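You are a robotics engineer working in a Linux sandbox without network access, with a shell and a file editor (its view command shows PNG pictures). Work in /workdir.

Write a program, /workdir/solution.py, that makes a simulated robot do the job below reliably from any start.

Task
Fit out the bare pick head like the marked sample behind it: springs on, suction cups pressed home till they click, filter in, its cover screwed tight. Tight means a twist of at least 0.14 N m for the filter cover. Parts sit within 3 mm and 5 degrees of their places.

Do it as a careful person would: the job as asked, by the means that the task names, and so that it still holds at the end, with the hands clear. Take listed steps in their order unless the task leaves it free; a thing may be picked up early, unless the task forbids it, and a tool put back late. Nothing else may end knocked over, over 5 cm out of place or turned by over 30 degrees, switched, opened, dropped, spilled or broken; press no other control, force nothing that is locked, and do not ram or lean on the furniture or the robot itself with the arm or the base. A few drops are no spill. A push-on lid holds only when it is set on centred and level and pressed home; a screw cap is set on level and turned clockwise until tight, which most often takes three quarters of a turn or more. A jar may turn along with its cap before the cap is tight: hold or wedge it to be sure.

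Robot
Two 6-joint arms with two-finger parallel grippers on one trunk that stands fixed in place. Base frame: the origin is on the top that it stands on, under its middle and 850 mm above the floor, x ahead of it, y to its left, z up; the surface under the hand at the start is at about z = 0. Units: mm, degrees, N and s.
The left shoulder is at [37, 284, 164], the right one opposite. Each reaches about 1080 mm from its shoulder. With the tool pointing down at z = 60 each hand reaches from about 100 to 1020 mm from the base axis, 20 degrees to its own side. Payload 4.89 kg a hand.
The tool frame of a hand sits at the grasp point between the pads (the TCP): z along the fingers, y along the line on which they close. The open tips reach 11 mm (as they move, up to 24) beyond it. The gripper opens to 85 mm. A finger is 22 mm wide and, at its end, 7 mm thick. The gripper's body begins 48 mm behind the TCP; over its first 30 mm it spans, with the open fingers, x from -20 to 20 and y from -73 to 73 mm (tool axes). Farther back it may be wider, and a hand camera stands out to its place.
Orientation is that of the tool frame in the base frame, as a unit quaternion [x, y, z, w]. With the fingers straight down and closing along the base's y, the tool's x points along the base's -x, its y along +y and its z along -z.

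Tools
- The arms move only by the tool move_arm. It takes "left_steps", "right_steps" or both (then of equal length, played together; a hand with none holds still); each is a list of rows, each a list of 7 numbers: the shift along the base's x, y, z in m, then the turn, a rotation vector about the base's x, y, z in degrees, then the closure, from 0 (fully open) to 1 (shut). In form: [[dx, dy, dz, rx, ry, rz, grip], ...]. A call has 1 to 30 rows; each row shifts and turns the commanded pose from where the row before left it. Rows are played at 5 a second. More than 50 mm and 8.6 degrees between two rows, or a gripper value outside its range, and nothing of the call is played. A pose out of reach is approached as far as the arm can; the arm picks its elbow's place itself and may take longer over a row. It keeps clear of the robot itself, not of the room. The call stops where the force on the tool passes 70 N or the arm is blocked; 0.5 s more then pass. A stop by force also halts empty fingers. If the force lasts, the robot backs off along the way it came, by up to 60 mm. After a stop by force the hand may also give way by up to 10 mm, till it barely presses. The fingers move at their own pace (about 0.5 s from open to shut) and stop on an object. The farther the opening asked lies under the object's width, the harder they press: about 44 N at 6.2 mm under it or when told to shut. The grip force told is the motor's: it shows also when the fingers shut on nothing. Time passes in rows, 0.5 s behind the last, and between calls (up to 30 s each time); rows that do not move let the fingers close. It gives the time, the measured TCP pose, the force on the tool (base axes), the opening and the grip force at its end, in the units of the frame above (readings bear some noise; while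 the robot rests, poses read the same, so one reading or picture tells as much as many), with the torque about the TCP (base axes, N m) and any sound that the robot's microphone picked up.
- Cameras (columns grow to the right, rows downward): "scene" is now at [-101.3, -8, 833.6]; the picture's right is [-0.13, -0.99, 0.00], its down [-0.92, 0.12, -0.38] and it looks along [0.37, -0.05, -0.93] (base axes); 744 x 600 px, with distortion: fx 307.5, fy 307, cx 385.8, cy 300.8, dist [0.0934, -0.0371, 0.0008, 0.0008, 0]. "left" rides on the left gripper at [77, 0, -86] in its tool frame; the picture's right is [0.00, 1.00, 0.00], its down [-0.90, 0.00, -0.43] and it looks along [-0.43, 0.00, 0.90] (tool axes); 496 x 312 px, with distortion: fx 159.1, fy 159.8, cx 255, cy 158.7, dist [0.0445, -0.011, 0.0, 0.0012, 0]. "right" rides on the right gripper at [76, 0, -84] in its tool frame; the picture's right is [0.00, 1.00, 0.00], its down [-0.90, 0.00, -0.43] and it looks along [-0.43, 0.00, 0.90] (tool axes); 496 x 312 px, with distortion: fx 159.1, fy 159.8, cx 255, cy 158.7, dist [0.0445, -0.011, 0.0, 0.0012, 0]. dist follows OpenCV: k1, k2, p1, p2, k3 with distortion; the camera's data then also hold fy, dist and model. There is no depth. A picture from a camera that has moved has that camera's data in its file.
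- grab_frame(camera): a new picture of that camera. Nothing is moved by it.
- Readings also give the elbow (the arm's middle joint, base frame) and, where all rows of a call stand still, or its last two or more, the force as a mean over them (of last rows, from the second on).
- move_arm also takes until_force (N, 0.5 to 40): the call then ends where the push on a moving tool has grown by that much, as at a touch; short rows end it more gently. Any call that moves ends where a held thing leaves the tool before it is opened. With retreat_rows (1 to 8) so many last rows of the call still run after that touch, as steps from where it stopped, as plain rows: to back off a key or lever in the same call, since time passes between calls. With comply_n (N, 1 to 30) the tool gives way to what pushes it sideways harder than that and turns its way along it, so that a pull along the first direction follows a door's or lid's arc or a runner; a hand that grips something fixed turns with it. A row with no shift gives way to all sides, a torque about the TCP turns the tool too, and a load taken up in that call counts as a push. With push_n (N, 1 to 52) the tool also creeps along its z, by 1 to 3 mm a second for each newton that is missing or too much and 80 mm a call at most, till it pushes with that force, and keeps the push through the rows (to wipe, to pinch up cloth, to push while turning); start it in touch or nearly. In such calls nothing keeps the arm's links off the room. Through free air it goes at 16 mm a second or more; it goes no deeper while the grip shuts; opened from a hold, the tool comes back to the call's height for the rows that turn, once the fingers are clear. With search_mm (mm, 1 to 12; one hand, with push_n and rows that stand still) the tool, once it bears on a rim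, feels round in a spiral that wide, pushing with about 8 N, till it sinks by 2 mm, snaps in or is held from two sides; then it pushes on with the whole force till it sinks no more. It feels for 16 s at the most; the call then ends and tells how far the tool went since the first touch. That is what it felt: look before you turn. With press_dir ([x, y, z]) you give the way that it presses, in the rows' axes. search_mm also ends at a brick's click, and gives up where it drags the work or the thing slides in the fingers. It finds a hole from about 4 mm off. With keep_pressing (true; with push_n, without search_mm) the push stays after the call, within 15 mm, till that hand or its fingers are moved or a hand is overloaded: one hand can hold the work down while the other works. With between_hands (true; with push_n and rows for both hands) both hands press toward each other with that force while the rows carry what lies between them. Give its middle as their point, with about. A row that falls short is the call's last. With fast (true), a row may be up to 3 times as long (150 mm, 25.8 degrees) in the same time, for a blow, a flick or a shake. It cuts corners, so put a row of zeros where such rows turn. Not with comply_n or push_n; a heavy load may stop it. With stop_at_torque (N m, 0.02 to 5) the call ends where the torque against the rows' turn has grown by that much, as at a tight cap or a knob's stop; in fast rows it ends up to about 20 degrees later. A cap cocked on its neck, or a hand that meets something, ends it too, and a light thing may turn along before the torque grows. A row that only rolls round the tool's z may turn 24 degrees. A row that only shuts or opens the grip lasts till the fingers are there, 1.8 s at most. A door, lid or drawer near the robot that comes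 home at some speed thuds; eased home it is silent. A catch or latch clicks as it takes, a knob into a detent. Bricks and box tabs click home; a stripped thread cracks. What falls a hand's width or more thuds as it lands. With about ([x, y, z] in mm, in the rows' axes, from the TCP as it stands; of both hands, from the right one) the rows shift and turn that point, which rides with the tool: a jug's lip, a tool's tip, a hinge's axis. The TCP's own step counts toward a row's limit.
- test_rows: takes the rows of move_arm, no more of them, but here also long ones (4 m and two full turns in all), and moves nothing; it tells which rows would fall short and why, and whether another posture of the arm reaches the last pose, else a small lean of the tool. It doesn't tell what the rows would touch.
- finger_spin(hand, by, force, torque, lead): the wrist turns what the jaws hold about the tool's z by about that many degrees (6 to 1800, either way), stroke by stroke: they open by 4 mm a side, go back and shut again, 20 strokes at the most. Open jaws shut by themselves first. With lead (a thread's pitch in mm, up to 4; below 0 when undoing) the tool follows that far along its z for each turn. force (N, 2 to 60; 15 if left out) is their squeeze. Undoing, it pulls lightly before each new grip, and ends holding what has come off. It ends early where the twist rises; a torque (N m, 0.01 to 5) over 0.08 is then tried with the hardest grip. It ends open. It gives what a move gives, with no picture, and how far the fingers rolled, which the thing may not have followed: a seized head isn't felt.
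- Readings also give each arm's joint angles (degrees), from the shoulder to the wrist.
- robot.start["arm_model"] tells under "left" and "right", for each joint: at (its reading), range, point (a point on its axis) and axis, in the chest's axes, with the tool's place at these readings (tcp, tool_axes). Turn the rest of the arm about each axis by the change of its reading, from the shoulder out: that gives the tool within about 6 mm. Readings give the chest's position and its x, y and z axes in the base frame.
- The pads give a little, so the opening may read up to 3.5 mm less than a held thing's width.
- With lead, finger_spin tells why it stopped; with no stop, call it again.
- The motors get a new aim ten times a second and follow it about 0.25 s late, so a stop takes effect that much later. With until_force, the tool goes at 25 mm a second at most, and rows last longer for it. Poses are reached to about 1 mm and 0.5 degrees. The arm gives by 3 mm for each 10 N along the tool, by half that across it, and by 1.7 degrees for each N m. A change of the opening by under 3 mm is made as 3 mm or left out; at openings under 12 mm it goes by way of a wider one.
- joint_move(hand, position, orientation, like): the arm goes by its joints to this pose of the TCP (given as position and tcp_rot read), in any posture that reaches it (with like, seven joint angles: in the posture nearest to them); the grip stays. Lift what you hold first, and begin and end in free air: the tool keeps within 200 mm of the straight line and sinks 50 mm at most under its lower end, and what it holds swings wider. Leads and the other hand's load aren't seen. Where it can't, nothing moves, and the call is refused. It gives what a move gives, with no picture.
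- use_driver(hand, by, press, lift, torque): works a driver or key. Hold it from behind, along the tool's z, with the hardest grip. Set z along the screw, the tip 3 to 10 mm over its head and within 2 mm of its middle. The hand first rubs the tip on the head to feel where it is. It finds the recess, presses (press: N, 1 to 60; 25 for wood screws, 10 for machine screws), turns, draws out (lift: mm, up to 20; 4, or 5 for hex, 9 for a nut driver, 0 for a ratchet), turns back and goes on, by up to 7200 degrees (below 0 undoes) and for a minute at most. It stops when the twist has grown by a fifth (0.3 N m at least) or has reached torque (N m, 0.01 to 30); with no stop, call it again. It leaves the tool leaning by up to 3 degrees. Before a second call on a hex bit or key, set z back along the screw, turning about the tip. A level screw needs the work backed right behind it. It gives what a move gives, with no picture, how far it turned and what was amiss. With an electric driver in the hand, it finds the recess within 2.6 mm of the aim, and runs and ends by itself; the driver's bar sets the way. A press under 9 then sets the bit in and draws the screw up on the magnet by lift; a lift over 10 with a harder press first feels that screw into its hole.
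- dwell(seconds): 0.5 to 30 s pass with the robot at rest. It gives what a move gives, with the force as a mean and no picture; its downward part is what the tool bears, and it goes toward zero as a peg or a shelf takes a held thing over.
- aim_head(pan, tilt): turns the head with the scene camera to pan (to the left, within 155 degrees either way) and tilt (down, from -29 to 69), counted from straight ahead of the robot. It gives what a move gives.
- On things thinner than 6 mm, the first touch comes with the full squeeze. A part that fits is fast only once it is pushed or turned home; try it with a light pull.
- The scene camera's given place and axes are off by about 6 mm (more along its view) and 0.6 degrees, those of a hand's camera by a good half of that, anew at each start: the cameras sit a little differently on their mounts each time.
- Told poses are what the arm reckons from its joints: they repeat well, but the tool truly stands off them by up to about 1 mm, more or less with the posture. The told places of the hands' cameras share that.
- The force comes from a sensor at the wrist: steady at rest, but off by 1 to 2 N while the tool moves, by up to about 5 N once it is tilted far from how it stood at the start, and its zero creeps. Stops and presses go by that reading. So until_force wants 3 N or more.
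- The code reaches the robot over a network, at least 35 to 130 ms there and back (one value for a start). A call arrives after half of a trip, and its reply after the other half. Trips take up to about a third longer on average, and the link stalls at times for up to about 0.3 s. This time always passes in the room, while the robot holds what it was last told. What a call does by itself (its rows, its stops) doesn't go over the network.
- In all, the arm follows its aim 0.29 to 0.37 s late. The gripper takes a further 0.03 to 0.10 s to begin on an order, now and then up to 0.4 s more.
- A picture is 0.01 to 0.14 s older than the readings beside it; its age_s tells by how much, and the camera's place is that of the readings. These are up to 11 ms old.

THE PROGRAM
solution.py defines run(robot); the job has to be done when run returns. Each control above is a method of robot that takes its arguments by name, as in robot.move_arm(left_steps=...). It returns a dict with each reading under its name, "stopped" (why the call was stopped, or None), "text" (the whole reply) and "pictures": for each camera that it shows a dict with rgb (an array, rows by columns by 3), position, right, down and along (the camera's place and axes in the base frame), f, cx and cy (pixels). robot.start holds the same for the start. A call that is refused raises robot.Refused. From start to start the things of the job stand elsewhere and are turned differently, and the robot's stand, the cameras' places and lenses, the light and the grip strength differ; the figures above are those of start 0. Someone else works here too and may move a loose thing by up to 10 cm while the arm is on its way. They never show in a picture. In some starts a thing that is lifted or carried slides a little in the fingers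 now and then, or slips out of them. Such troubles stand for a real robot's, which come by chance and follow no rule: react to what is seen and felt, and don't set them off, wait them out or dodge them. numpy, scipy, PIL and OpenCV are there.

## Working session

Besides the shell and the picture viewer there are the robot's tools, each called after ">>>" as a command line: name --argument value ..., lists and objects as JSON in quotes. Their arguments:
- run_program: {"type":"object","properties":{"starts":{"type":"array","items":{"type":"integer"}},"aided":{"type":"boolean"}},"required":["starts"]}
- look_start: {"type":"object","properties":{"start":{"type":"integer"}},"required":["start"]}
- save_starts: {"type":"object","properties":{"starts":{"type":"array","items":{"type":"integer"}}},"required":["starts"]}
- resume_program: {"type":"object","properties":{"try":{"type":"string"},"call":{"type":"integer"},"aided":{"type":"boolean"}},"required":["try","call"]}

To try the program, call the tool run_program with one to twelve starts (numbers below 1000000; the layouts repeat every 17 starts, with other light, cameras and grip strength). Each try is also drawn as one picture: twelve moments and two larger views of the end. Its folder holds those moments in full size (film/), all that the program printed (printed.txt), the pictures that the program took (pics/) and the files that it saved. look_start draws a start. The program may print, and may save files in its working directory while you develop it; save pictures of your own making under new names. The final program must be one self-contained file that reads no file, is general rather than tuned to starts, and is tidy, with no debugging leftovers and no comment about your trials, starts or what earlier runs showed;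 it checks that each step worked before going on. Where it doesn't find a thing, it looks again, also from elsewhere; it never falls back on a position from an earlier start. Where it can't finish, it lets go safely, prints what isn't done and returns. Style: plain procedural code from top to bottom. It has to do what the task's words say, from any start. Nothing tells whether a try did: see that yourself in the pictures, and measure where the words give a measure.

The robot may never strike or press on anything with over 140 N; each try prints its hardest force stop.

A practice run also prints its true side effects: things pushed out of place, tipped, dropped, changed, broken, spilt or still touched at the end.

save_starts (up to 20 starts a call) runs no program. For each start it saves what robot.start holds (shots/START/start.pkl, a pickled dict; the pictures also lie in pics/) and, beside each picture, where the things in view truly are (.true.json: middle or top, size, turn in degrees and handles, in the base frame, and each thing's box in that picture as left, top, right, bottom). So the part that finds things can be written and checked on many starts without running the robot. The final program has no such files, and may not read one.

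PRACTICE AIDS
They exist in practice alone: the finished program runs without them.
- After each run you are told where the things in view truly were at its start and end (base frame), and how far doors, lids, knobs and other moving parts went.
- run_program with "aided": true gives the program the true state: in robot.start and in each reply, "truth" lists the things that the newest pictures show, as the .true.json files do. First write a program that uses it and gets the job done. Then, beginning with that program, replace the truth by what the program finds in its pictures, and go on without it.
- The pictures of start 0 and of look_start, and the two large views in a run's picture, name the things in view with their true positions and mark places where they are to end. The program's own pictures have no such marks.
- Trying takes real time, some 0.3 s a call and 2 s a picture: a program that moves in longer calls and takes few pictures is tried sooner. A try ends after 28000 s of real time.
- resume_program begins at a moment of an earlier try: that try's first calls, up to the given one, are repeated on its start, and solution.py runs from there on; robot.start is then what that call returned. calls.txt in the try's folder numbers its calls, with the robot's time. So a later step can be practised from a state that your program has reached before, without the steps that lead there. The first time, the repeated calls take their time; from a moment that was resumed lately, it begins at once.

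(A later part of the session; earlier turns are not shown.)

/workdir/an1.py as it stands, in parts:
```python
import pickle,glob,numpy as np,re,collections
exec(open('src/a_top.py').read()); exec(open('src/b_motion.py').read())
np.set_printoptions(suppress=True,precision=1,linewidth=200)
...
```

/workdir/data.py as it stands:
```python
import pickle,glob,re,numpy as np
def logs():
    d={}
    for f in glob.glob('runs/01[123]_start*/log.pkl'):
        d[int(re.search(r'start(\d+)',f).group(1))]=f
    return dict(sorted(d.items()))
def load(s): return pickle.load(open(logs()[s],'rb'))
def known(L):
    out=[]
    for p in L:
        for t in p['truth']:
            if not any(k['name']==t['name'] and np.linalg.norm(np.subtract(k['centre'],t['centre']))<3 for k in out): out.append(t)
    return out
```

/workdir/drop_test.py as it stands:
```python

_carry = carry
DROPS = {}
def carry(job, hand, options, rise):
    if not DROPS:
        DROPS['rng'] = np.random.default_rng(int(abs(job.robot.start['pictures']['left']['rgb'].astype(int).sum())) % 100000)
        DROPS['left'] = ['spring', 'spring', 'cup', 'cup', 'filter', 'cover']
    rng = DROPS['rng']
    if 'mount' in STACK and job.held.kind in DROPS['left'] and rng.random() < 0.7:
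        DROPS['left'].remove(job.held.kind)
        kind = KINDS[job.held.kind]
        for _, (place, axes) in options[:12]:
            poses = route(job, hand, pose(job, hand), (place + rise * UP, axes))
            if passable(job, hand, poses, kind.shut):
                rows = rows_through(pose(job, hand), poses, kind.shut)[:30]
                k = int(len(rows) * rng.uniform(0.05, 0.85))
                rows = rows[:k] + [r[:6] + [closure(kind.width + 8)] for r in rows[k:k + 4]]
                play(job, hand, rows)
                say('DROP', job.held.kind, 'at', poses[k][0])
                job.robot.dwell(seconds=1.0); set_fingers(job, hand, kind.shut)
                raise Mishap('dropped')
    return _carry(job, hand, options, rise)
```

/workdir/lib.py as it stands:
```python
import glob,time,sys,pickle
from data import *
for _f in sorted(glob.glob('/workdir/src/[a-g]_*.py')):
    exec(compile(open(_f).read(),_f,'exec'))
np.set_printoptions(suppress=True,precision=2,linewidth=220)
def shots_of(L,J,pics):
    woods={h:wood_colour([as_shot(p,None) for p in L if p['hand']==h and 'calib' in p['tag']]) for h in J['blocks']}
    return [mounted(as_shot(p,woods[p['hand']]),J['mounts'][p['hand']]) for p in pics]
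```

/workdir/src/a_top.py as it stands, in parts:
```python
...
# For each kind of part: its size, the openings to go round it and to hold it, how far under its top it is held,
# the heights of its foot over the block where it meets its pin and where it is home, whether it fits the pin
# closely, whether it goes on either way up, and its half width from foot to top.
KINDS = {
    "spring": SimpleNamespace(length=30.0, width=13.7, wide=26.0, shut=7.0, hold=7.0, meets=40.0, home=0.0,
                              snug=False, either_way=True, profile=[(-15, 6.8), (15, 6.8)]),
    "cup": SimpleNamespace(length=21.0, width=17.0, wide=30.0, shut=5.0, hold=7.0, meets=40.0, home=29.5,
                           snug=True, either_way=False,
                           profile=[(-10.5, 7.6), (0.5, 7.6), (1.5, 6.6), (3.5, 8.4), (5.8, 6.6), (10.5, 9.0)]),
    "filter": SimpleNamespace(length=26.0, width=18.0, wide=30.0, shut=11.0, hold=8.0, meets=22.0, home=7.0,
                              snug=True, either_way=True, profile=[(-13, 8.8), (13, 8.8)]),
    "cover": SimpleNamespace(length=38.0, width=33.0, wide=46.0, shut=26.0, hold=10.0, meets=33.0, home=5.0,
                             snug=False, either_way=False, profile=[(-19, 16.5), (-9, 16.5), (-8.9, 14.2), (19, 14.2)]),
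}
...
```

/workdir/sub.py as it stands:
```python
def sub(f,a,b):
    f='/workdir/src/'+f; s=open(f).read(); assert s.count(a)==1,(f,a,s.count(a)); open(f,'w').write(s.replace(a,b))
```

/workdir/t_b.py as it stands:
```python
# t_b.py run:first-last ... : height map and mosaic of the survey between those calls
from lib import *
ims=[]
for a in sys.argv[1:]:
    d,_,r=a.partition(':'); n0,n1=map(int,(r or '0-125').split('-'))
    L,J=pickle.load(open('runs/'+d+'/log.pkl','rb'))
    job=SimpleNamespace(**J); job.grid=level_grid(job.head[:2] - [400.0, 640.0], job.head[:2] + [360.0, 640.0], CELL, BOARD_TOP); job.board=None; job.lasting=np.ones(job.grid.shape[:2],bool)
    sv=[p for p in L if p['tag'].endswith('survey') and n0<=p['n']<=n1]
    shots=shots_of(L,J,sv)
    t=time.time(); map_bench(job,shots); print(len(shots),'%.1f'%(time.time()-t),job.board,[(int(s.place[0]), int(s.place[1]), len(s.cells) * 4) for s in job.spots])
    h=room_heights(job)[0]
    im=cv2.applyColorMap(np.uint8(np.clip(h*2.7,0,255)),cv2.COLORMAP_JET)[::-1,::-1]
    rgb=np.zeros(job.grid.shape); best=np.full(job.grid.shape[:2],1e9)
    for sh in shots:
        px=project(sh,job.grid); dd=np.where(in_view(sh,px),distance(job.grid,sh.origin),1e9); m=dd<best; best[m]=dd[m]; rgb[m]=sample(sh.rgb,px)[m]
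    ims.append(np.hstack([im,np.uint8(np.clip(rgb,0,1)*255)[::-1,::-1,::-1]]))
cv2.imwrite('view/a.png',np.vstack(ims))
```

View /workdir/view/a.png

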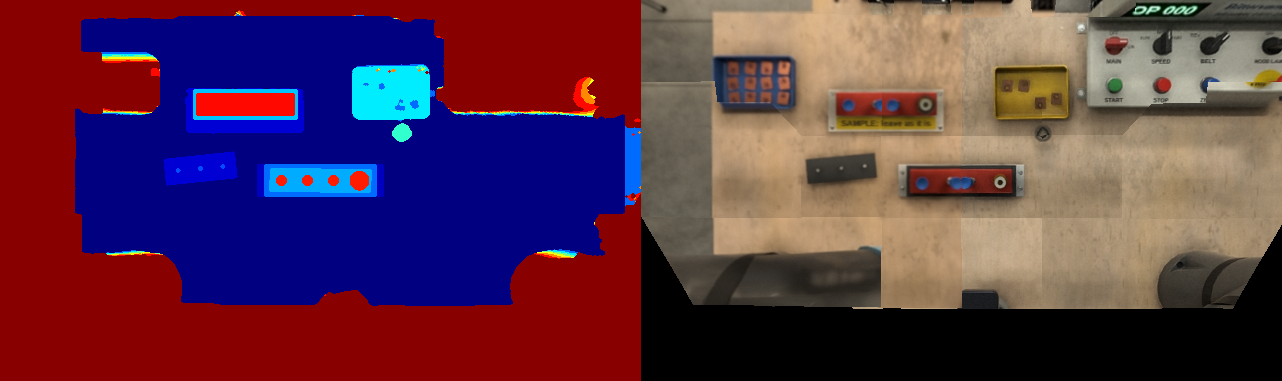

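```bash
cd /workdir; python - <<'E'
from lib import *
L,J=pickle.load(open('runs/055_start40/log.pkl','rb'))
sv=[p for p in L if p['tag'].endswith('survey') and p['n']<100]
print({(t['name'],*t['centre'],t.get('turn')) for p in sv for t in p['truth']})
E
head -30 runs/055_start40/notes.txt | cut -c1-220; python t_b.py 055_start40:55-99
```

```text
{('filter cartridge', 311.0, 3.0, 13.0, None), ('spindle spring', 138.0, 228.0, 23.0, None), ('spindle spring', 172.0, 211.0, 23.0, None), ('spindle spring', 102.0, 297.0, 23.0, None), ('suction cup', 103.0, -154.0, 10.0, None), ('suction cup', 197.0, -271.0, 10.0, None), ('peg board', 128.0, 259.0, 9.0, None), ('filter cover', 264.0, -214.0, 19.0, None), ('suction cup', 138.0, 3.0, 10.0, None), ('bare pick head', 225.0, 50.0, 37.0, None)}
 #5-29 t30 calibrate left -> None [-2.1 -1.2  0.5 -0.1  0.2  0.1] [225.4  49.9  28.   89.9 199.5  43.5]
 #29-55 t58 calibrate right -> None [ 0.8  4.8  5.8 -0.2  0.2 -0.1] [224.4  50.1  28.   89.9 199.6  43.8]
 #55-99 t102 survey 0 -> None board ([127.3 258.2   8. ] 124.0) spots [(102, -153, 376), (138, 3, 400), (197, -272, 344), (172, 212, 156), (185, -261, 68), (262, -214, 968), (311, 3, 308), (152, 220, 0), (127, 258, 0), (
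  #99-102 t112 inspect left -> True <spring [172.2 210.7  23. ] [0. 0. 1.]> at [172.2 210.7]
  #102-111 t126 pick left <spring <spring [172.2 210.7  23. ] [0. 0. 1.]>> -> True <spring [-1.9 -0.  24.1] -12.0> w 13.2 F 32 yaw -30 tilt 12
DROP spring at [225.3 125.1 150. ]
  # 115 mount RAISED Mishap('dropped') []
 #120-123 t140 is_on left spring 78.0 -> False dev 
 #123-167 t181 survey 1 -> None board ([127.3 258.2   8. ] 124.0) spots [(102, -153, 372), (138, 3, 400), (197, -271, 356), (185, -261, 68), (262, -214, 992), (291, 56, 232), (311, 3, 308), (152, 220, 0), (127, 258, 0), 
  #169-173 t197 inspect left -> True None at [152.5 220.9]
  #173-176 t201 inspect left -> True None at [127.3 258.2]
  #176-182 t205 inspect left -> True <spring [138.5 228.2  23. ] [0. 0. 1.]> at [138.5 228.2]
  #182-189 t216 pick left <spring <spring [138.5 228.2  23. ] [0. 0. 1.]>> -> True <spring [-0.9  0.  24.5] -12.0> w 13.9 F 23 yaw -30 tilt 12
  #189-191 t220 carry left 50.0 -> [225.5 124.1  67.2] yaw -75 tilt 12
     # 192 true in hand spr [-1.   0.2 25. ] tilt 0 model [-0.9  0.  24.5]
 #189-204 t240 mount left 78.0 -> None stops [70, 67]
 #204-207 t241 is_on left spring 78.0 -> True dev 
  #207-210 t244 inspect left -> True <spring [103.  296.6  23. ] [0. 0. 1.]> at [103.  296.6]
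  #210-220 t257 pick left <spring <spring [103.  296.6  23. ] [0. 0. 1.]>> -> True <spring [-5.7 -0.  22. ] -45.0> w 13.9 F 22 yaw -45 tilt 45
DROP spring at [235.9  76.1 150. ]
  # 224 mount RAISED Mishap('dropped') []
 #229-232 t274 is_on left spring 26.0 -> False dev 
 #232-276 t318 survey 1 -> None board ([127.3 258.2   8. ] 124.0) spots [(102, -153, 384), (138, 3, 404), (197, -271, 352), (133, 94, 328), (185, -261, 68), (262, -214, 976), (288, 53, 316), (311, 3, 296), (152, 220, 0),
  #278-282 t335 inspect left -> True None at [152.5 220.9]
  #282-285 t339 inspect left -> True None at [127.3 258.2]
  #285-288 t343 inspect left -> True None at [102.1 295.5]
  #288-291 t346 inspect left -> True <filter [311.5   2.6  13. ] [0. 0. 1.]> at [311.5   2.6]
  #291-294 t348 inspect left -> True <spring [288.   52.4   6.8] [0.7 0.7 0. ]> at [288.   52.4]
  #294-294 t348 pick left <spring <spring [288.   52.4   6.8] [0.7 0.7 0. ]>> -> False 
  #294-301 t364 pick left <spring <spring [288.   52.4   6.8] [0.7 0.7 0. ]>> -> True <spring [ 3.5  0.  20.7] 85.0> w 13.9 F 21 yaw 46 tilt 5
14 6.7 (array([128.36, 258.14,   8.  ]), np.float64(124.0)) [(102, -153, 384), (138, 3, 420), (197, -271, 368), (172, 212, 200), (263, -214, 996), (311, 3, 300), (153, 220, 0), (128, 258, 0), (103, 295, 0)]
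```

View /workdir/view/a.png

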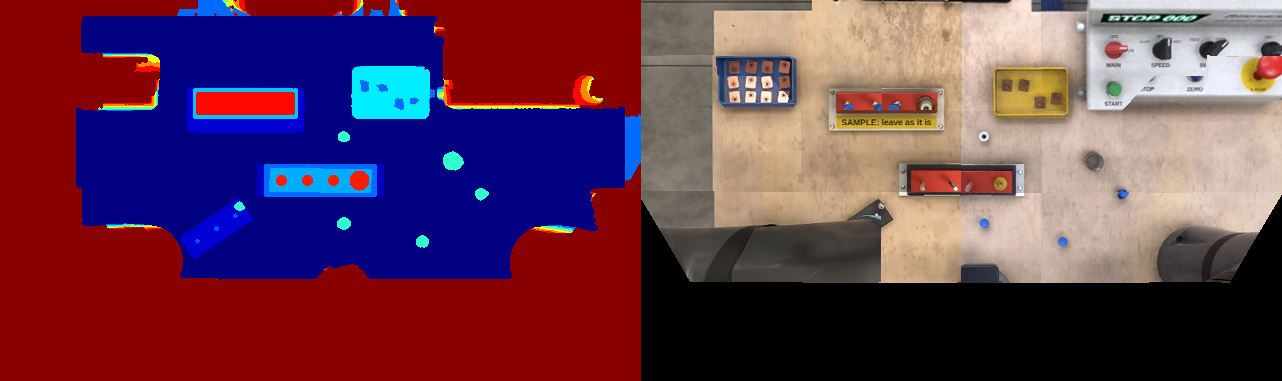

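```bash
cd /workdir; cp -r src src_bak_056; python - <<'E'
from sub import sub
sub('a_top.py','''# the heights of its foot over the block where it meets its pin and where it is home, whether it fits the pin
# closely, whether it goes on either way up, and its half width from foot to top.''','''# the heights of its foot over the block where it meets its pin and where it is home, whether it goes on either
# way up, and its half width from foot to top.''')
sub('a_top.py','snug=False, either_way=True, profile=[(-15','either_way=True, profile=[(-15')
sub('a_top.py','''snug=True, either_way=False,
                           profile=[(-10.5''','''either_way=False,
                           profile=[(-10.5''')
sub('a_top.py','snug=True, either_way=True','either_way=True')
sub('a_top.py','snug=False, either_way=False','either_way=False')
E
grep -n snug src/*.py; sed -n 30,50p src/a_top.py; cat e3.py; cat exp_base.py | head -60
```

```text
src/g_job.py:295:        if kind.snug and not job.clicked and pose(job, hand)[0][2] - home[2] > 4.0:
THREAD_PITCH, COVER_TRAVEL = 1.5, 5.0
TIGHT = 0.22

# For each kind of part: its size, the openings to go round it and to hold it, how far under its top it is held,
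# the heights of its foot over the block where it meets its pin and where it is home, whether it goes on either
# way up, and its half width from foot to top.
KINDS = {
    "spring": SimpleNamespace(length=30.0, width=13.7, wide=26.0, shut=7.0, hold=7.0, meets=40.0, home=0.0,
                              either_way=True, profile=[(-15, 6.8), (15, 6.8)]),
    "cup": SimpleNamespace(length=21.0, width=17.0, wide=30.0, shut=5.0, hold=7.0, meets=40.0, home=29.5,
                           either_way=False,
                           profile=[(-10.5, 7.6), (0.5, 7.6), (1.5, 6.6), (3.5, 8.4), (5.8, 6.6), (10.5, 9.0)]),
    "filter": SimpleNamespace(length=26.0, width=18.0, wide=30.0, shut=11.0, hold=8.0, meets=22.0, home=7.0,
                              either_way=True, profile=[(-13, 8.8), (13, 8.8)]),
    "cover": SimpleNamespace(length=38.0, width=33.0, wide=46.0, shut=26.0, hold=10.0, meets=33.0, home=5.0,
                             either_way=False, profile=[(-19, 16.5), (-9, 16.5), (-8.9, 14.2), (19, 14.2)]),
}
# A lying part that is taken by its two ends is handled like a short, wide one that stands.
ENDWISE = " held by its ends"
KINDS.update({name + ENDWISE: SimpleNamespace(length=kind.width, width=kind.length, wide=kind.length + 14.0,
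                                              shut=kind.length - 5.0, hold=kind.width / 2)
def _run(robot):
    job = restore(robot, '055_start45'); hand='left'; job.active=hand; job.clicked=False
    axes = pose(job,hand)[1]; sh=7.0
    seat = seat_of(sight_head(job, hand), 'spring', 26.0); job.P=seat
    home = seat - axes @ np.array([-4.1,0,22.2])
    print('seat',seat,'home',home, heads(job,hand))
    for o in [(0,0),(2.5,0),(0,2.5),(-2.5,0),(0,-2.5),(4,0),(0,4),(-4,0),(0,-4)]:
        settle(job, hand, home + [*o,46], sh)
        shift(job, hand, -14 * UP, sh, 1.5, until_force=4.0)
        p0=pose(job,hand)[0]-home; t0=job.reading['t']
        if p0[2]>36: press(job, hand, sh, (9.0,), search_mm=4.0)
        p=pose(job,hand)[0]-home
        print(o,p0,p,'%.1fs'%(job.reading['t']-t0),(job.reading['stopped'] or '')[30:70], heads(job,hand)[:1])
        shift(job, hand, (46 - p[2]) * UP, sh, 4.0)

def restore(robot, run_name):
    J = pickle.load(open('/workdir/runs/%s/log.pkl' % run_name, 'rb'))[1]
    job = SimpleNamespace(**J); job.robot = robot; job.reading = robot.start; JOB[0] = job
    job.grid = level_grid(job.head[:2] - [400.0, 640.0], job.head[:2] + [360.0, 640.0], CELL, BOARD_TOP)
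    return job
def truth(job, hand, near=45):
    r = job.robot.grab_frame(camera=hand); p, A = pose(job, hand); out = []
    for t in r['truth']:
        if (t['name'] in SHORT and np.linalg.norm(np.array(t['centre']) - p - 20 * A[:, 2]) < near): out.append((SHORT[t['name']], t['centre'], t['tilt'], (np.array(t['centre']) - p) @ A))
    return out
def state(job, hand):
    r = job.reading
    return 'p %s F %s M %s w %.1f g %.0f' % (r[hand + '_position'], r[hand + '_contact_force'], r[hand + '_moment'], r[hand + '_grip_width'], r[hand + '_finger_force'])
def heads(job, hand):
    r = job.robot.grab_frame(camera=hand)
    return [(t['name'][:12], t['centre'], t.get('tilt'), t.get('yaw')) for t in r['truth'] if ('bare' in t['name']) or (t['name'] in SHORT and np.linalg.norm(np.array(t['centre'])[:2] - job.P[:2]) < 15)]
```

```bash
cd /workdir; for k in cover spring; do echo $k; for f in runs/04[8-9]*/notes.txt runs/05[2-5]*/notes.txt; do awk -v k=$k '/pick .*-> True </{split($0,a,"-> True <"); split(a[2],b," "); cur=b[1]} /mount.*stops|mount RAISED/{ if(cur==k){ n=gsub(/,/,","); if (n>0) print FILENAME, $0 } }' $f; done | cut -c1-170 | head -40; done
```

```text
cover
spring
runs/048_start87/notes.txt  #109-124 t132 mount left 78.0 -> None stops [70, 67]
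runs/048_start87/notes.txt  #138-153 t170 mount left 26.0 -> None stops [69, 66]
runs/048_start87/notes.txt  #169-210 t233 mount left -26.0 -> None stops [106, 108, 108, 68]
runs/048_start90/notes.txt  #110-119 t133 mount left 78.0 -> None stops [70, 67]
runs/048_start90/notes.txt  #132-147 t171 mount left 26.0 -> None stops [71, 67]
runs/048_start90/notes.txt  #166-175 t206 mount left -26.0 -> None stops [70, 67]
runs/048_start92/notes.txt  #109-124 t137 mount left 78.0 -> None stops [71, 68]
runs/048_start92/notes.txt  #144-159 t182 mount left 26.0 -> None stops [70, 65]
runs/048_start92/notes.txt  #172-187 t223 mount left -26.0 -> None stops [54, 49]
runs/048_start93/notes.txt  #109-121 t130 mount left 78.0 -> None stops [70, 67]
runs/048_start93/notes.txt  #134-149 t164 mount left 26.0 -> None stops [70, 67]
runs/048_start93/notes.txt  #165-180 t207 mount left -26.0 -> None stops [69, 66]
runs/048_start94/notes.txt  #114-129 t143 mount left 78.0 -> None stops [70, 67]
runs/048_start94/notes.txt  #143-152 t178 mount left 26.0 -> None stops [70, 65]
runs/048_start94/notes.txt  #166-176 t213 mount left -26.0 -> None stops [70, 66]
runs/048_start95/notes.txt  #112-127 t140 mount left 78.0 -> None stops [70, 67]
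runs/048_start95/notes.txt  #140-149 t173 mount left 26.0 -> None stops [71, 68]
runs/048_start95/notes.txt  #165-180 t217 mount left -26.0 -> None stops [69, 66]
runs/048_start96/notes.txt  #126-141 t148 mount left 78.0 -> None stops [70, 67]
runs/048_start96/notes.txt  #155-165 t186 mount left 26.0 -> None stops [70, 66]
runs/048_start96/notes.txt  #181-206 t241 mount left -26.0 -> None stops [97, 96, 57]
runs/048_start97/notes.txt  #90-105 t128 mount left 78.0 -> None stops [70, 67]
runs/048_start97/notes.txt  #124-139 t175 mount left 26.0 -> None stops [70, 68]
runs/048_start97/notes.txt  #152-161 t210 mount left -26.0 -> None stops [70, 67]
runs/052_start90/notes.txt  #110-119 t132 mount left 78.0 -> None stops [70, 67]
runs/052_start90/notes.txt  #132-141 t163 mount left 26.0 -> None stops [71, 68]
runs/052_start90/notes.txt  #160-169 t198 mount left -26.0 -> None stops [70, 67]
runs/052_start92/notes.txt  #109-124 t137 mount left 78.0 -> None stops [70, 68]
runs/052_start92/notes.txt  #144-154 t178 mount left 26.0 -> None stops [71, 67]
runs/052_start92/notes.txt  #169-184 t221 mount left -26.0 -> None stops [53, 50]
runs/052_start94/notes.txt  #113-127 t139 mount left 78.0 -> None stops [71, 68]
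runs/052_start94/notes.txt  #141-156 t177 mount left 26.0 -> None stops [70, 67]
runs/052_start94/notes.txt  #169-184 t216 mount left -26.0 -> None stops [70, 66]
runs/052_start95/notes.txt  #112-127 t140 mount left 78.0 -> None stops [69, 67]
runs/052_start95/notes.txt  #140-149 t173 mount left 26.0 -> None stops [70, 67]
runs/052_start95/notes.txt  #165-180 t216 mount left -26.0 -> None stops [70, 67]
runs/052_start96/notes.txt  #127-142 t148 mount left 78.0 -> None stops [70, 67]
runs/052_start96/notes.txt  #156-166 t184 mount left 26.0 -> None stops [70, 66]
runs/052_start97/notes.txt  #90-105 t128 mount left 78.0 -> None stops [70, 67]
runs/052_start97/notes.txt  #124-139 t174 mount left 26.0 -> None stops [71, 68]
```

```bash
cd /workdir; python - <<'E'
from sub import sub
sub('g_job.py','if kind.snug and not job.clicked and','if not job.clicked and')
sub('a_top.py','''meets=40.0, home=29.5,
                           either_way=False,
                           profile=[(-10.5, 7.6), (0.5, 7.6), (1.5, 6.6), (3.5, 8.4), (5.8, 6.6), (10.5, 9.0)]),''','''meets=40.0, home=29.5,
                           either_way=False,
                           profile=[(-10.5, 7.6), (0.5, 7.6), (1.5, 6.6), (3.5, 8.4), (5.8, 6.6), (10.5, 9.0)]),''')
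E
./build.sh drop_test.py; wc -l solution.py
```

```text
1472 solution.py
```

>>> run_program --starts '[35,45,47,48,49,50]' --aided true

```text
start 35: the program ran to its end; ended at 1564 s after 1416 calls; force stops 0; side effects: none; picture: runs/057_start35/film.png
truly, at the start (base frame, mm): spindle spring middle [249.0, 404.0, 15.0], turned -76.0 degrees; spindle spring middle [300.0, 289.0, 23.0], turned -85.0 degrees; spindle spring middle [293.0, 241.0, 23.0], turned 44.0 degrees; filter cartridge middle [116.0, 220.0, 13.0], turned 110.0 degrees; suction cup middle [176.0, -160.0, 10.0], turned -90.0 degrees; suction cup middle [318.0, -220.0, 10.0], turned -71.0 degrees; suction cup middle [237.0, -124.0, 10.0], turned -97.0 degrees; filter cover middle [353.0, -81.0, 19.0], turned -92.0 degrees; copper contact middle [500.0, 505.0, 5.0], turned -90.0 degrees; copper contact middle [500.0, 471.0, 5.0], turned 81.0 degrees; copper contact middle [470.0, 506.0, 5.0], turned -80.0 degrees; copper contact middle [500.0, 438.0, 5.0], turned -95.0 degrees; copper contact middle [470.0, 471.0, 5.0], turned 85.0 degrees; blue parts tray middle [470.0, 455.0, 14.0], turned -90.0 degrees; copper contact middle [470.0, 439.0, 5.0], turned -81.0 degrees; copper contact middle [440.0, 503.0, 5.0], turned -84.0 degrees
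truly, at the end (base frame, mm): spindle spring middle [275.0, 128.0, 43.0], turned -148.0 degrees; spindle spring middle [298.0, 169.0, 21.0], turned -117.0 degrees; spindle spring middle [275.0, 76.0, 43.0], turned 43.0 degrees; filter cartridge middle [116.0, 220.0, 13.0], turned 110.0 degrees; suction cup middle [176.0, -160.0, 10.0], turned -90.0 degrees; suction cup middle [318.0, -220.0, 10.0], turned -71.0 degrees; suction cup middle [237.0, -124.0, 10.0], turned -97.0 degrees; filter cover middle [353.0, -81.0, 19.0], turned -92.0 degrees; parts scale tare button middle [394.0, -945.0, 19.0], slid to -0.0 (shut 0.0, open 2.0); parts scale middle [480.0, -890.0, 9.0], turned -90.0 degrees
truly, parts that move: start button slides from 0 (shut) to 4 (open) mm: -0 at the start, -0 to -0 on the way, -0 at the end; main switch turns from 0 (shut) to 90 (open) degrees: 90 at the start, 90 to 90 on the way, 90 at the end; stop button slides from 0 (shut) to 4 (open) mm: -0 at the start, -0 to -0 on the way, -0 at the end; speed dial turns from -60 (shut) to 60 (open) degrees: 0 at the start, 0 to 0 on the way, 0 at the end; direction switch turns from -45 (shut) to 45 (open) degrees: 45 at the start, 45 to 45 on the way, 45 at the end; zero button slides from 0 (shut) to 4 (open) mm: -0 at the start, -0 to -0 on the way, -0 at the end; emergency stop slides from 0 (shut) to 8 (open) mm: 0 at the start, 0 to 0 on the way, 0 at the end; hood lamp switch turns from 0 (shut) to 90 (open) degrees: 90 at the start, 90 to 90 on the way, 90 at the end
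dropped; trying again
dropped; trying again
no spring is to be seen within reach; trying again
no spring is to be seen within reach; trying again
no spring is to be seen within reach; trying again
no spring is to be seen within reach; trying again
no spring is to be seen within reach; trying again
no spring is to be seen within reach; trying again
no spring is to be seen within reach; trying again
no spring is to be seen within reach; trying again
Stopped: the spring could not be fitted. Not fitted: spring, cup, cup, cup, filter, cover.

start 45: the program ran to its end; ended at 1493 s after 1136 calls; force stops 0; side effects: none; picture: runs/057_start45/film.png
truly, at the start (base frame, mm): spindle spring middle [239.0, 421.0, 7.0], turned 28.0 degrees; spindle spring middle [271.0, 335.0, 23.0], turned -60.0 degrees; spindle spring middle [294.0, 296.0, 23.0], turned -60.0 degrees; filter cartridge middle [83.0, 265.0, 13.0], turned 22.0 degrees; suction cup middle [197.0, 33.0, 10.0], turned -53.0 degrees; suction cup middle [334.0, -179.0, 10.0], turned -81.0 degrees; suction cup middle [93.0, -142.0, 10.0], turned 44.0 degrees; filter cover middle [292.0, -114.0, 19.0], turned -112.0 degrees; tarnished contact middle [465.0, 9.0, 5.0], turned -95.0 degrees; tarnished contact middle [465.0, -25.0, 5.0], turned 80.0 degrees; yellow rework tray middle [450.0, -40.0, 14.0], turned -90.0 degrees; tarnished contact middle [430.0, -57.0, 5.0], turned -90.0 degrees; copper contact middle [440.0, 553.0, 5.0], turned -84.0 degrees; copper contact middle [440.0, 521.0, 5.0], turned 86.0 degrees; copper contact middle [470.0, 556.0, 5.0], turned -80.0 degrees; copper contact middle [440.0, 490.0, 5.0], turned -92.0 degrees
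truly, at the end (base frame, mm): spindle spring middle [275.0, 74.0, 43.0], turned -166.0 degrees; spindle spring middle [275.0, 178.0, 43.0], turned -150.0 degrees; spindle spring middle [276.0, 126.0, 43.0], turned 130.0 degrees; filter cartridge middle [274.0, 22.0, 48.0], turned 38.0 degrees; suction cup middle [275.0, 74.0, 68.0], turned -56.0 degrees; suction cup middle [275.0, 126.0, 68.0], turned -38.0 degrees; suction cup middle [275.0, 178.0, 68.0], turned -16.0 degrees; filter cover middle [275.0, 22.0, 47.0], turned 122.0 degrees; parts scale tare button middle [394.0, -895.0, 19.0], slid to -0.0 (shut 0.0, open 2.0); steel parts dish middle [260.0, -1040.0, 21.0], turned -90.0 degrees; parts scale middle [480.0, -840.0, 9.0], turned -90.0 degrees
truly, parts that move: start button slides from 0 (shut) to 4 (open) mm: -0 at the start, -0 to -0 on the way, -0 at the end; parts scale tare button slides from 0 (shut) to 2 (open) mm: -0 at the start, -0 to -0 on the way, -0 at the end; main switch turns from 0 (shut) to 90 (open) degrees: 90 at the start, 90 to 90 on the way, 90 at the end; stop button slides from 0 (shut) to 4 (open) mm: -0 at the start, -0 to -0 on the way, -0 at the end; speed dial turns from -60 (shut) to 60 (open) degrees: 0 at the start, 0 to 0 on the way, 0 at the end; direction switch turns from -45 (shut) to 45 (open) degrees: 45 at the start, 45 to 45 on the way, 45 at the end; zero button slides from 0 (shut) to 4 (open) mm: -0 at the start, -0 to -0 on the way, -0 at the end; emergency stop slides from 0 (shut) to 8 (open) mm: 0 at the start, 0 to 0 on the way, 0 at the end
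dropped; trying again
dropped; trying again
the spring is not in the fingers; trying again
dropped; trying again
dropped; trying again
dropped; trying again
dropped; trying again

start 47: the program ran to its end; ended at 1622 s after 1398 calls; force stops 0; side effects: none; picture: runs/057_start47/film.png
truly, at the start (base frame, mm): spindle spring middle [83.0, 246.0, 23.0], turned -54.0 degrees; spindle spring middle [121.0, 222.0, 23.0], turned 21.0 degrees; spindle spring middle [149.0, 157.0, 23.0], turned 46.0 degrees; filter cartridge middle [243.0, 254.0, 13.0], turned 32.0 degrees; suction cup middle [151.0, -6.0, 10.0], turned -87.0 degrees; suction cup middle [99.0, -58.0, 10.0], turned -81.0 degrees; suction cup middle [128.0, -220.0, 10.0], turned 144.0 degrees; filter cover middle [340.0, -44.0, 19.0], turned 48.0 degrees; copper contact middle [500.0, 454.0, 5.0], turned 81.0 degrees; copper contact middle [470.0, 454.0, 5.0], turned 97.0 degrees; copper contact middle [500.0, 488.0, 5.0], turned -95.0 degrees; copper contact middle [470.0, 489.0, 5.0], turned -81.0 degrees; copper contact middle [440.0, 456.0, 5.0], turned 81.0 degrees; blue parts tray middle [470.0, 505.0, 14.0], turned -90.0 degrees; copper contact middle [500.0, 521.0, 5.0], turned 81.0 degrees; copper contact middle [440.0, 490.0, 5.0], turned -92.0 degrees
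truly, at the end (base frame, mm): spindle spring middle [226.0, 102.0, 7.0], turned -54.0 degrees; spindle spring middle [226.0, 80.0, 7.0], turned -42.0 degrees; spindle spring middle [275.0, 178.0, 43.0], turned 44.0 degrees; filter cartridge middle [243.0, 254.0, 13.0], turned 32.0 degrees; suction cup middle [151.0, -6.0, 10.0], turned -87.0 degrees; suction cup middle [99.0, -58.0, 10.0], turned -81.0 degrees; suction cup middle [128.0, -220.0, 10.0], turned 144.0 degrees; filter cover middle [340.0, -44.0, 19.0], turned 48.0 degrees; parts scale tare button middle [394.0, -895.0, 19.0], slid to -0.0 (shut 0.0, open 2.0); steel parts dish middle [260.0, -1040.0, 21.0], turned -90.0 degrees; parts scale middle [480.0, -840.0, 9.0], turned -90.0 degrees
truly, parts that move: start button slides from 0 (shut) to 4 (open) mm: -0 at the start, -0 to -0 on the way, -0 at the end; parts scale tare button slides from 0 (shut) to 2 (open) mm: -0 at the start, -0 to -0 on the way, -0 at the end; stop button slides from 0 (shut) to 4 (open) mm: -0 at the start, -0 to -0 on the way, -0 at the end; main switch turns from 0 (shut) to 90 (open) degrees: 90 at the start, 90 to 90 on the way, 90 at the end; speed dial turns from -60 (shut) to 60 (open) degrees: 0 at the start, 0 to 0 on the way, 0 at the end; zero button slides from 0 (shut) to 4 (open) mm: -0 at the start, -0 to -0 on the way, -0 at the end; emergency stop slides from 0 (shut) to 8 (open) mm: 0 at the start, 0 to 0 on the way, 0 at the end; direction switch turns from -45 (shut) to 45 (open) degrees: 45 at the start, 45 to 45 on the way, 45 at the end
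dropped; trying again
dropped; trying again
no spring is to be seen within reach; trying again
no spring is to be seen within reach; trying again
no spring is to be seen within reach; trying again
no spring is to be seen within reach; trying again
no spring is to be seen within reach; trying again
no spring is to be seen within reach; trying again
Stopped: the spring could not be fitted. Not fitted: spring, spring, cup, cup, cup, filter, cover.

start 48: the program ran to its end; ended at 1389 s after 914 calls; force stops 0; side effects: none; picture: runs/057_start48/film.png
truly, at the start (base frame, mm): spindle spring middle [172.0, 270.0, 23.0], turned -123.0 degrees; spindle spring middle [148.0, 232.0, 23.0], turned -123.0 degrees; spindle spring middle [166.0, 90.0, 15.0], turned -158.0 degrees; filter cartridge middle [193.0, 44.0, 13.0], turned 63.0 degrees; suction cup middle [135.0, -126.0, 10.0], turned -115.0 degrees; suction cup middle [125.0, -192.0, 10.0], turned -119.0 degrees; suction cup middle [248.0, -331.0, 10.0], turned -106.0 degrees; filter cover middle [304.0, -260.0, 19.0], turned 117.0 degrees; main switch middle [528.0, -295.0, 66.0], turned to 90.0 degrees (shut 0.0, open 90.0); speed dial middle [528.0, -375.0, 66.0], turned to 0.0 degrees (shut -60.0, open 60.0); start button middle [462.0, -295.0, 62.0], slid to -0.0 (shut 0.0, open 4.0); stop button middle [462.0, -375.0, 62.0], slid to -0.0 (shut 0.0, open 4.0); direction switch middle [528.0, -455.0, 66.0], turned to 45.0 degrees (shut -45.0, open 45.0); zero button middle [462.0, -455.0, 62.0], slid to -0.0 (shut 0.0, open 4.0); tarnished contact middle [438.0, -189.0, 5.0], turned 86.0 degrees; yellow rework tray middle [450.0, -140.0, 14.0], turned -90.0 degrees
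truly, at the end (base frame, mm): spindle spring middle [275.0, 78.0, 43.0], turned -150.0 degrees; spindle spring middle [275.0, -26.0, 43.0], turned -174.0 degrees; spindle spring middle [275.0, 25.0, 43.0], turned -170.0 degrees; filter cartridge middle [275.0, -78.0, 48.0], turned 100.0 degrees; suction cup middle [275.0, 26.0, 68.0], turned -139.0 degrees; suction cup middle [275.0, -26.0, 68.0], turned -105.0 degrees; suction cup middle [275.0, 78.0, 68.0], turned -135.0 degrees; filter cover middle [275.0, -78.0, 48.0], turned -69.0 degrees; emergency stop middle [460.0, -560.0, 78.0], slid to 0.0 (shut 0.0, open 8.0); parts scale tare button middle [394.0, -995.0, 19.0], slid to -0.0 (shut 0.0, open 2.0)
truly, parts that move: main switch turns from 0 (shut) to 90 (open) degrees: 90 at the start, 90 to 90 on the way, 90 at the end; speed dial turns from -60 (shut) to 60 (open) degrees: 0 at the start, 0 to 0 on the way, 0 at the end; start button slides from 0 (shut) to 4 (open) mm: -0 at the start, -0 to -0 on the way, -0 at the end; stop button slides from 0 (shut) to 4 (open) mm: -0 at the start, -0 to -0 on the way, -0 at the end; direction switch turns from -45 (shut) to 45 (open) degrees: 45 at the start, 45 to 45 on the way, 45 at the end; zero button slides from 0 (shut) to 4 (open) mm: -0 at the start, -0 to -0 on the way, -0 at the end; emergency stop slides from 0 (shut) to 8 (open) mm: 0 at the start, 0 to 0 on the way, 0 at the end; hood lamp switch turns from 0 (shut) to 90 (open) degrees: 90 at the start, 90 to 90 on the way, 90 at the end
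dropped; trying again
dropped; trying again
dropped; trying again
dropped; trying again
dropped; trying again
dropped; trying again

start 49: the program ran to its end; ended at 1281 s after 839 calls; force stops 0; side effects: none; picture: runs/057_start49/film.png
truly, at the start (base frame, mm): spindle spring middle [202.0, 300.0, 23.0], turned -74.0 degrees; spindle spring middle [214.0, 257.0, 23.0], turned -74.0 degrees; spindle spring middle [248.0, 197.0, 23.0], turned -111.0 degrees; filter cartridge middle [113.0, 80.0, 13.0], turned -54.0 degrees; suction cup middle [161.0, -201.0, 10.0], turned -95.0 degrees; suction cup middle [276.0, -282.0, 10.0], turned -61.0 degrees; suction cup middle [332.0, -337.0, 10.0], turned 34.0 degrees; filter cover middle [178.0, -101.0, 19.0], turned -66.0 degrees; main switch middle [528.0, -295.0, 66.0], turned to 90.0 degrees (shut 0.0, open 90.0); speed dial middle [528.0, -375.0, 66.0], turned to 0.0 degrees (shut -60.0, open 60.0); start button middle [462.0, -295.0, 62.0], slid to -0.0 (shut 0.0, open 4.0); direction switch middle [528.0, -455.0, 66.0], turned to 45.0 degrees (shut -45.0, open 45.0); stop button middle [462.0, -375.0, 62.0], slid to -0.0 (shut 0.0, open 4.0); zero button middle [462.0, -455.0, 62.0], slid to -0.0 (shut 0.0, open 4.0); hood lamp switch middle [528.0, -560.0, 66.0], turned to 90.0 degrees (shut 0.0, open 90.0); emergency stop middle [460.0, -560.0, 78.0], slid to 0.0 (shut 0.0, open 8.0)
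truly, at the end (base frame, mm): spindle spring middle [275.0, 78.0, 43.0], turned 156.0 degrees; spindle spring middle [275.0, 26.0, 43.0], turned -109.0 degrees; spindle spring middle [275.0, -26.0, 43.0], turned -151.0 degrees; filter cartridge middle [274.0, -78.0, 48.0], turned -11.0 degrees; suction cup middle [275.0, 26.0, 68.0], turned -103.0 degrees; suction cup middle [275.0, 78.0, 68.0], turned -1.0 degrees; suction cup middle [275.0, -26.0, 68.0], turned 105.0 degrees; filter cover middle [275.0, -78.0, 48.0], turned 110.0 degrees; emergency stop middle [460.0, -560.0, 78.0], slid to 0.0 (shut 0.0, open 8.0); parts scale tare button middle [394.0, -995.0, 19.0], slid to -0.0 (shut 0.0, open 2.0)
truly, parts that move: main switch turns from 0 (shut) to 90 (open) degrees: 90 at the start, 90 to 90 on the way, 90 at the end; speed dial turns from -60 (shut) to 60 (open) degrees: 0 at the start, 0 to 0 on the way, 0 at the end; start button slides from 0 (shut) to 4 (open) mm: -0 at the start, -0 to -0 on the way, -0 at the end; direction switch turns from -45 (shut) to 45 (open) degrees: 45 at the start, 45 to 45 on the way, 45 at the end; stop button slides from 0 (shut) to 4 (open) mm: -0 at the start, -0 to -0 on the way, -0 at the end; zero button slides from 0 (shut) to 4 (open) mm: -0 at the start, -0 to -0 on the way, -0 at the end; hood lamp switch turns from 0 (shut) to 90 (open) degrees: 90 at the start, 90 to 90 on the way, 90 at the end; emergency stop slides from 0 (shut) to 8 (open) mm: 0 at the start, 0 to 0 on the way, 0 at the end
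dropped; trying again
dropped; trying again
dropped; trying again
dropped; trying again
dropped; trying again
dropped; trying again

start 50: the program ran to its end; ended at 1524 s after 1320 calls; force stops 0; side effects: none; picture: runs/057_start50/film.png
truly, at the start (base frame, mm): spindle spring middle [306.0, 283.0, 15.0], turned 60.0 degrees; spindle spring middle [189.0, 198.0, 23.0], turned 106.0 degrees; spindle spring middle [208.0, 145.0, 7.0], turned 173.0 degrees; suction cup middle [162.0, -79.0, 10.0], turned -67.0 degrees; suction cup middle [253.0, -189.0, 10.0], turned -104.0 degrees; suction cup middle [211.0, -335.0, 10.0], turned -92.0 degrees; filter cover middle [287.0, -243.0, 19.0], turned -109.0 degrees; main switch middle [478.0, -295.0, 66.0], turned to 90.0 degrees (shut 0.0, open 90.0); start button middle [412.0, -295.0, 62.0], slid to -0.0 (shut 0.0, open 4.0); speed dial middle [478.0, -375.0, 66.0], turned to 0.0 degrees (shut -60.0, open 60.0); stop button middle [412.0, -375.0, 62.0], slid to -0.0 (shut 0.0, open 4.0); tarnished contact middle [415.0, -125.0, 5.0], turned 80.0 degrees; yellow rework tray middle [400.0, -140.0, 14.0], turned -90.0 degrees; tarnished contact middle [388.0, -189.0, 5.0], turned 86.0 degrees; tarnished contact middle [380.0, -157.0, 5.0], turned -90.0 degrees; tarnished contact middle [415.0, -91.0, 5.0], turned -95.0 degrees
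truly, at the end (base frame, mm): spindle spring middle [225.0, 78.0, 43.0], turned 0.0 degrees; spindle spring middle [225.0, 26.0, 43.0], turned 177.0 degrees; spindle spring middle [231.0, -16.0, 35.0], turned -107.0 degrees; filter cartridge middle [50.0, 266.0, 13.0], turned 3.0 degrees; suction cup middle [162.0, -79.0, 10.0], turned -67.0 degrees; suction cup middle [253.0, -189.0, 10.0], turned -104.0 degrees; suction cup middle [211.0, -335.0, 10.0], turned -92.0 degrees; filter cover middle [287.0, -243.0, 19.0], turned -109.0 degrees; emergency stop middle [410.0, -560.0, 78.0], slid to 0.0 (shut 0.0, open 8.0); parts scale tare button middle [344.0, -995.0, 19.0], slid to -0.0 (shut 0.0, open 2.0); parts scale middle [430.0, -940.0, 9.0], turned -90.0 degrees; hood lamp switch middle [478.0, -560.0, 66.0], turned to 90.0 degrees (shut 0.0, open 90.0)
truly, parts that move: main switch turns from 0 (shut) to 90 (open) degrees: 90 at the start, 90 to 90 on the way, 90 at the end; start button slides from 0 (shut) to 4 (open) mm: -0 at the start, -0 to -0 on the way, -0 at the end; speed dial turns from -60 (shut) to 60 (open) degrees: 0 at the start, 0 to 0 on the way, 0 at the end; stop button slides from 0 (shut) to 4 (open) mm: -0 at the start, -0 to -0 on the way, -0 at the end; emergency stop slides from 0 (shut) to 8 (open) mm: 0 at the start, 0 to 0 on the way, 0 at the end; hood lamp switch turns from 0 (shut) to 90 (open) degrees: 90 at the start, 90 to 90 on the way, 90 at the end; direction switch turns from -45 (shut) to 45 (open) degrees: 45 at the start, 45 to 45 on the way, 45 at the end; zero button slides from 0 (shut) to 4 (open) mm: -0 at the start, -0 to -0 on the way, -0 at the end
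dropped; trying again
dropped; trying again
the spring is not on the head; trying again
no spring is to be seen within reach; trying again
no spring is to be seen within reach; trying again
no spring is to be seen within reach; trying again
no spring is to be seen within reach; trying again
no spring is to be seen within reach; trying again
no spring is to be seen within reach; trying again
Stopped: the spring could not be fitted. Not fitted: spring, cup, cup, cup, filter, cover.
```

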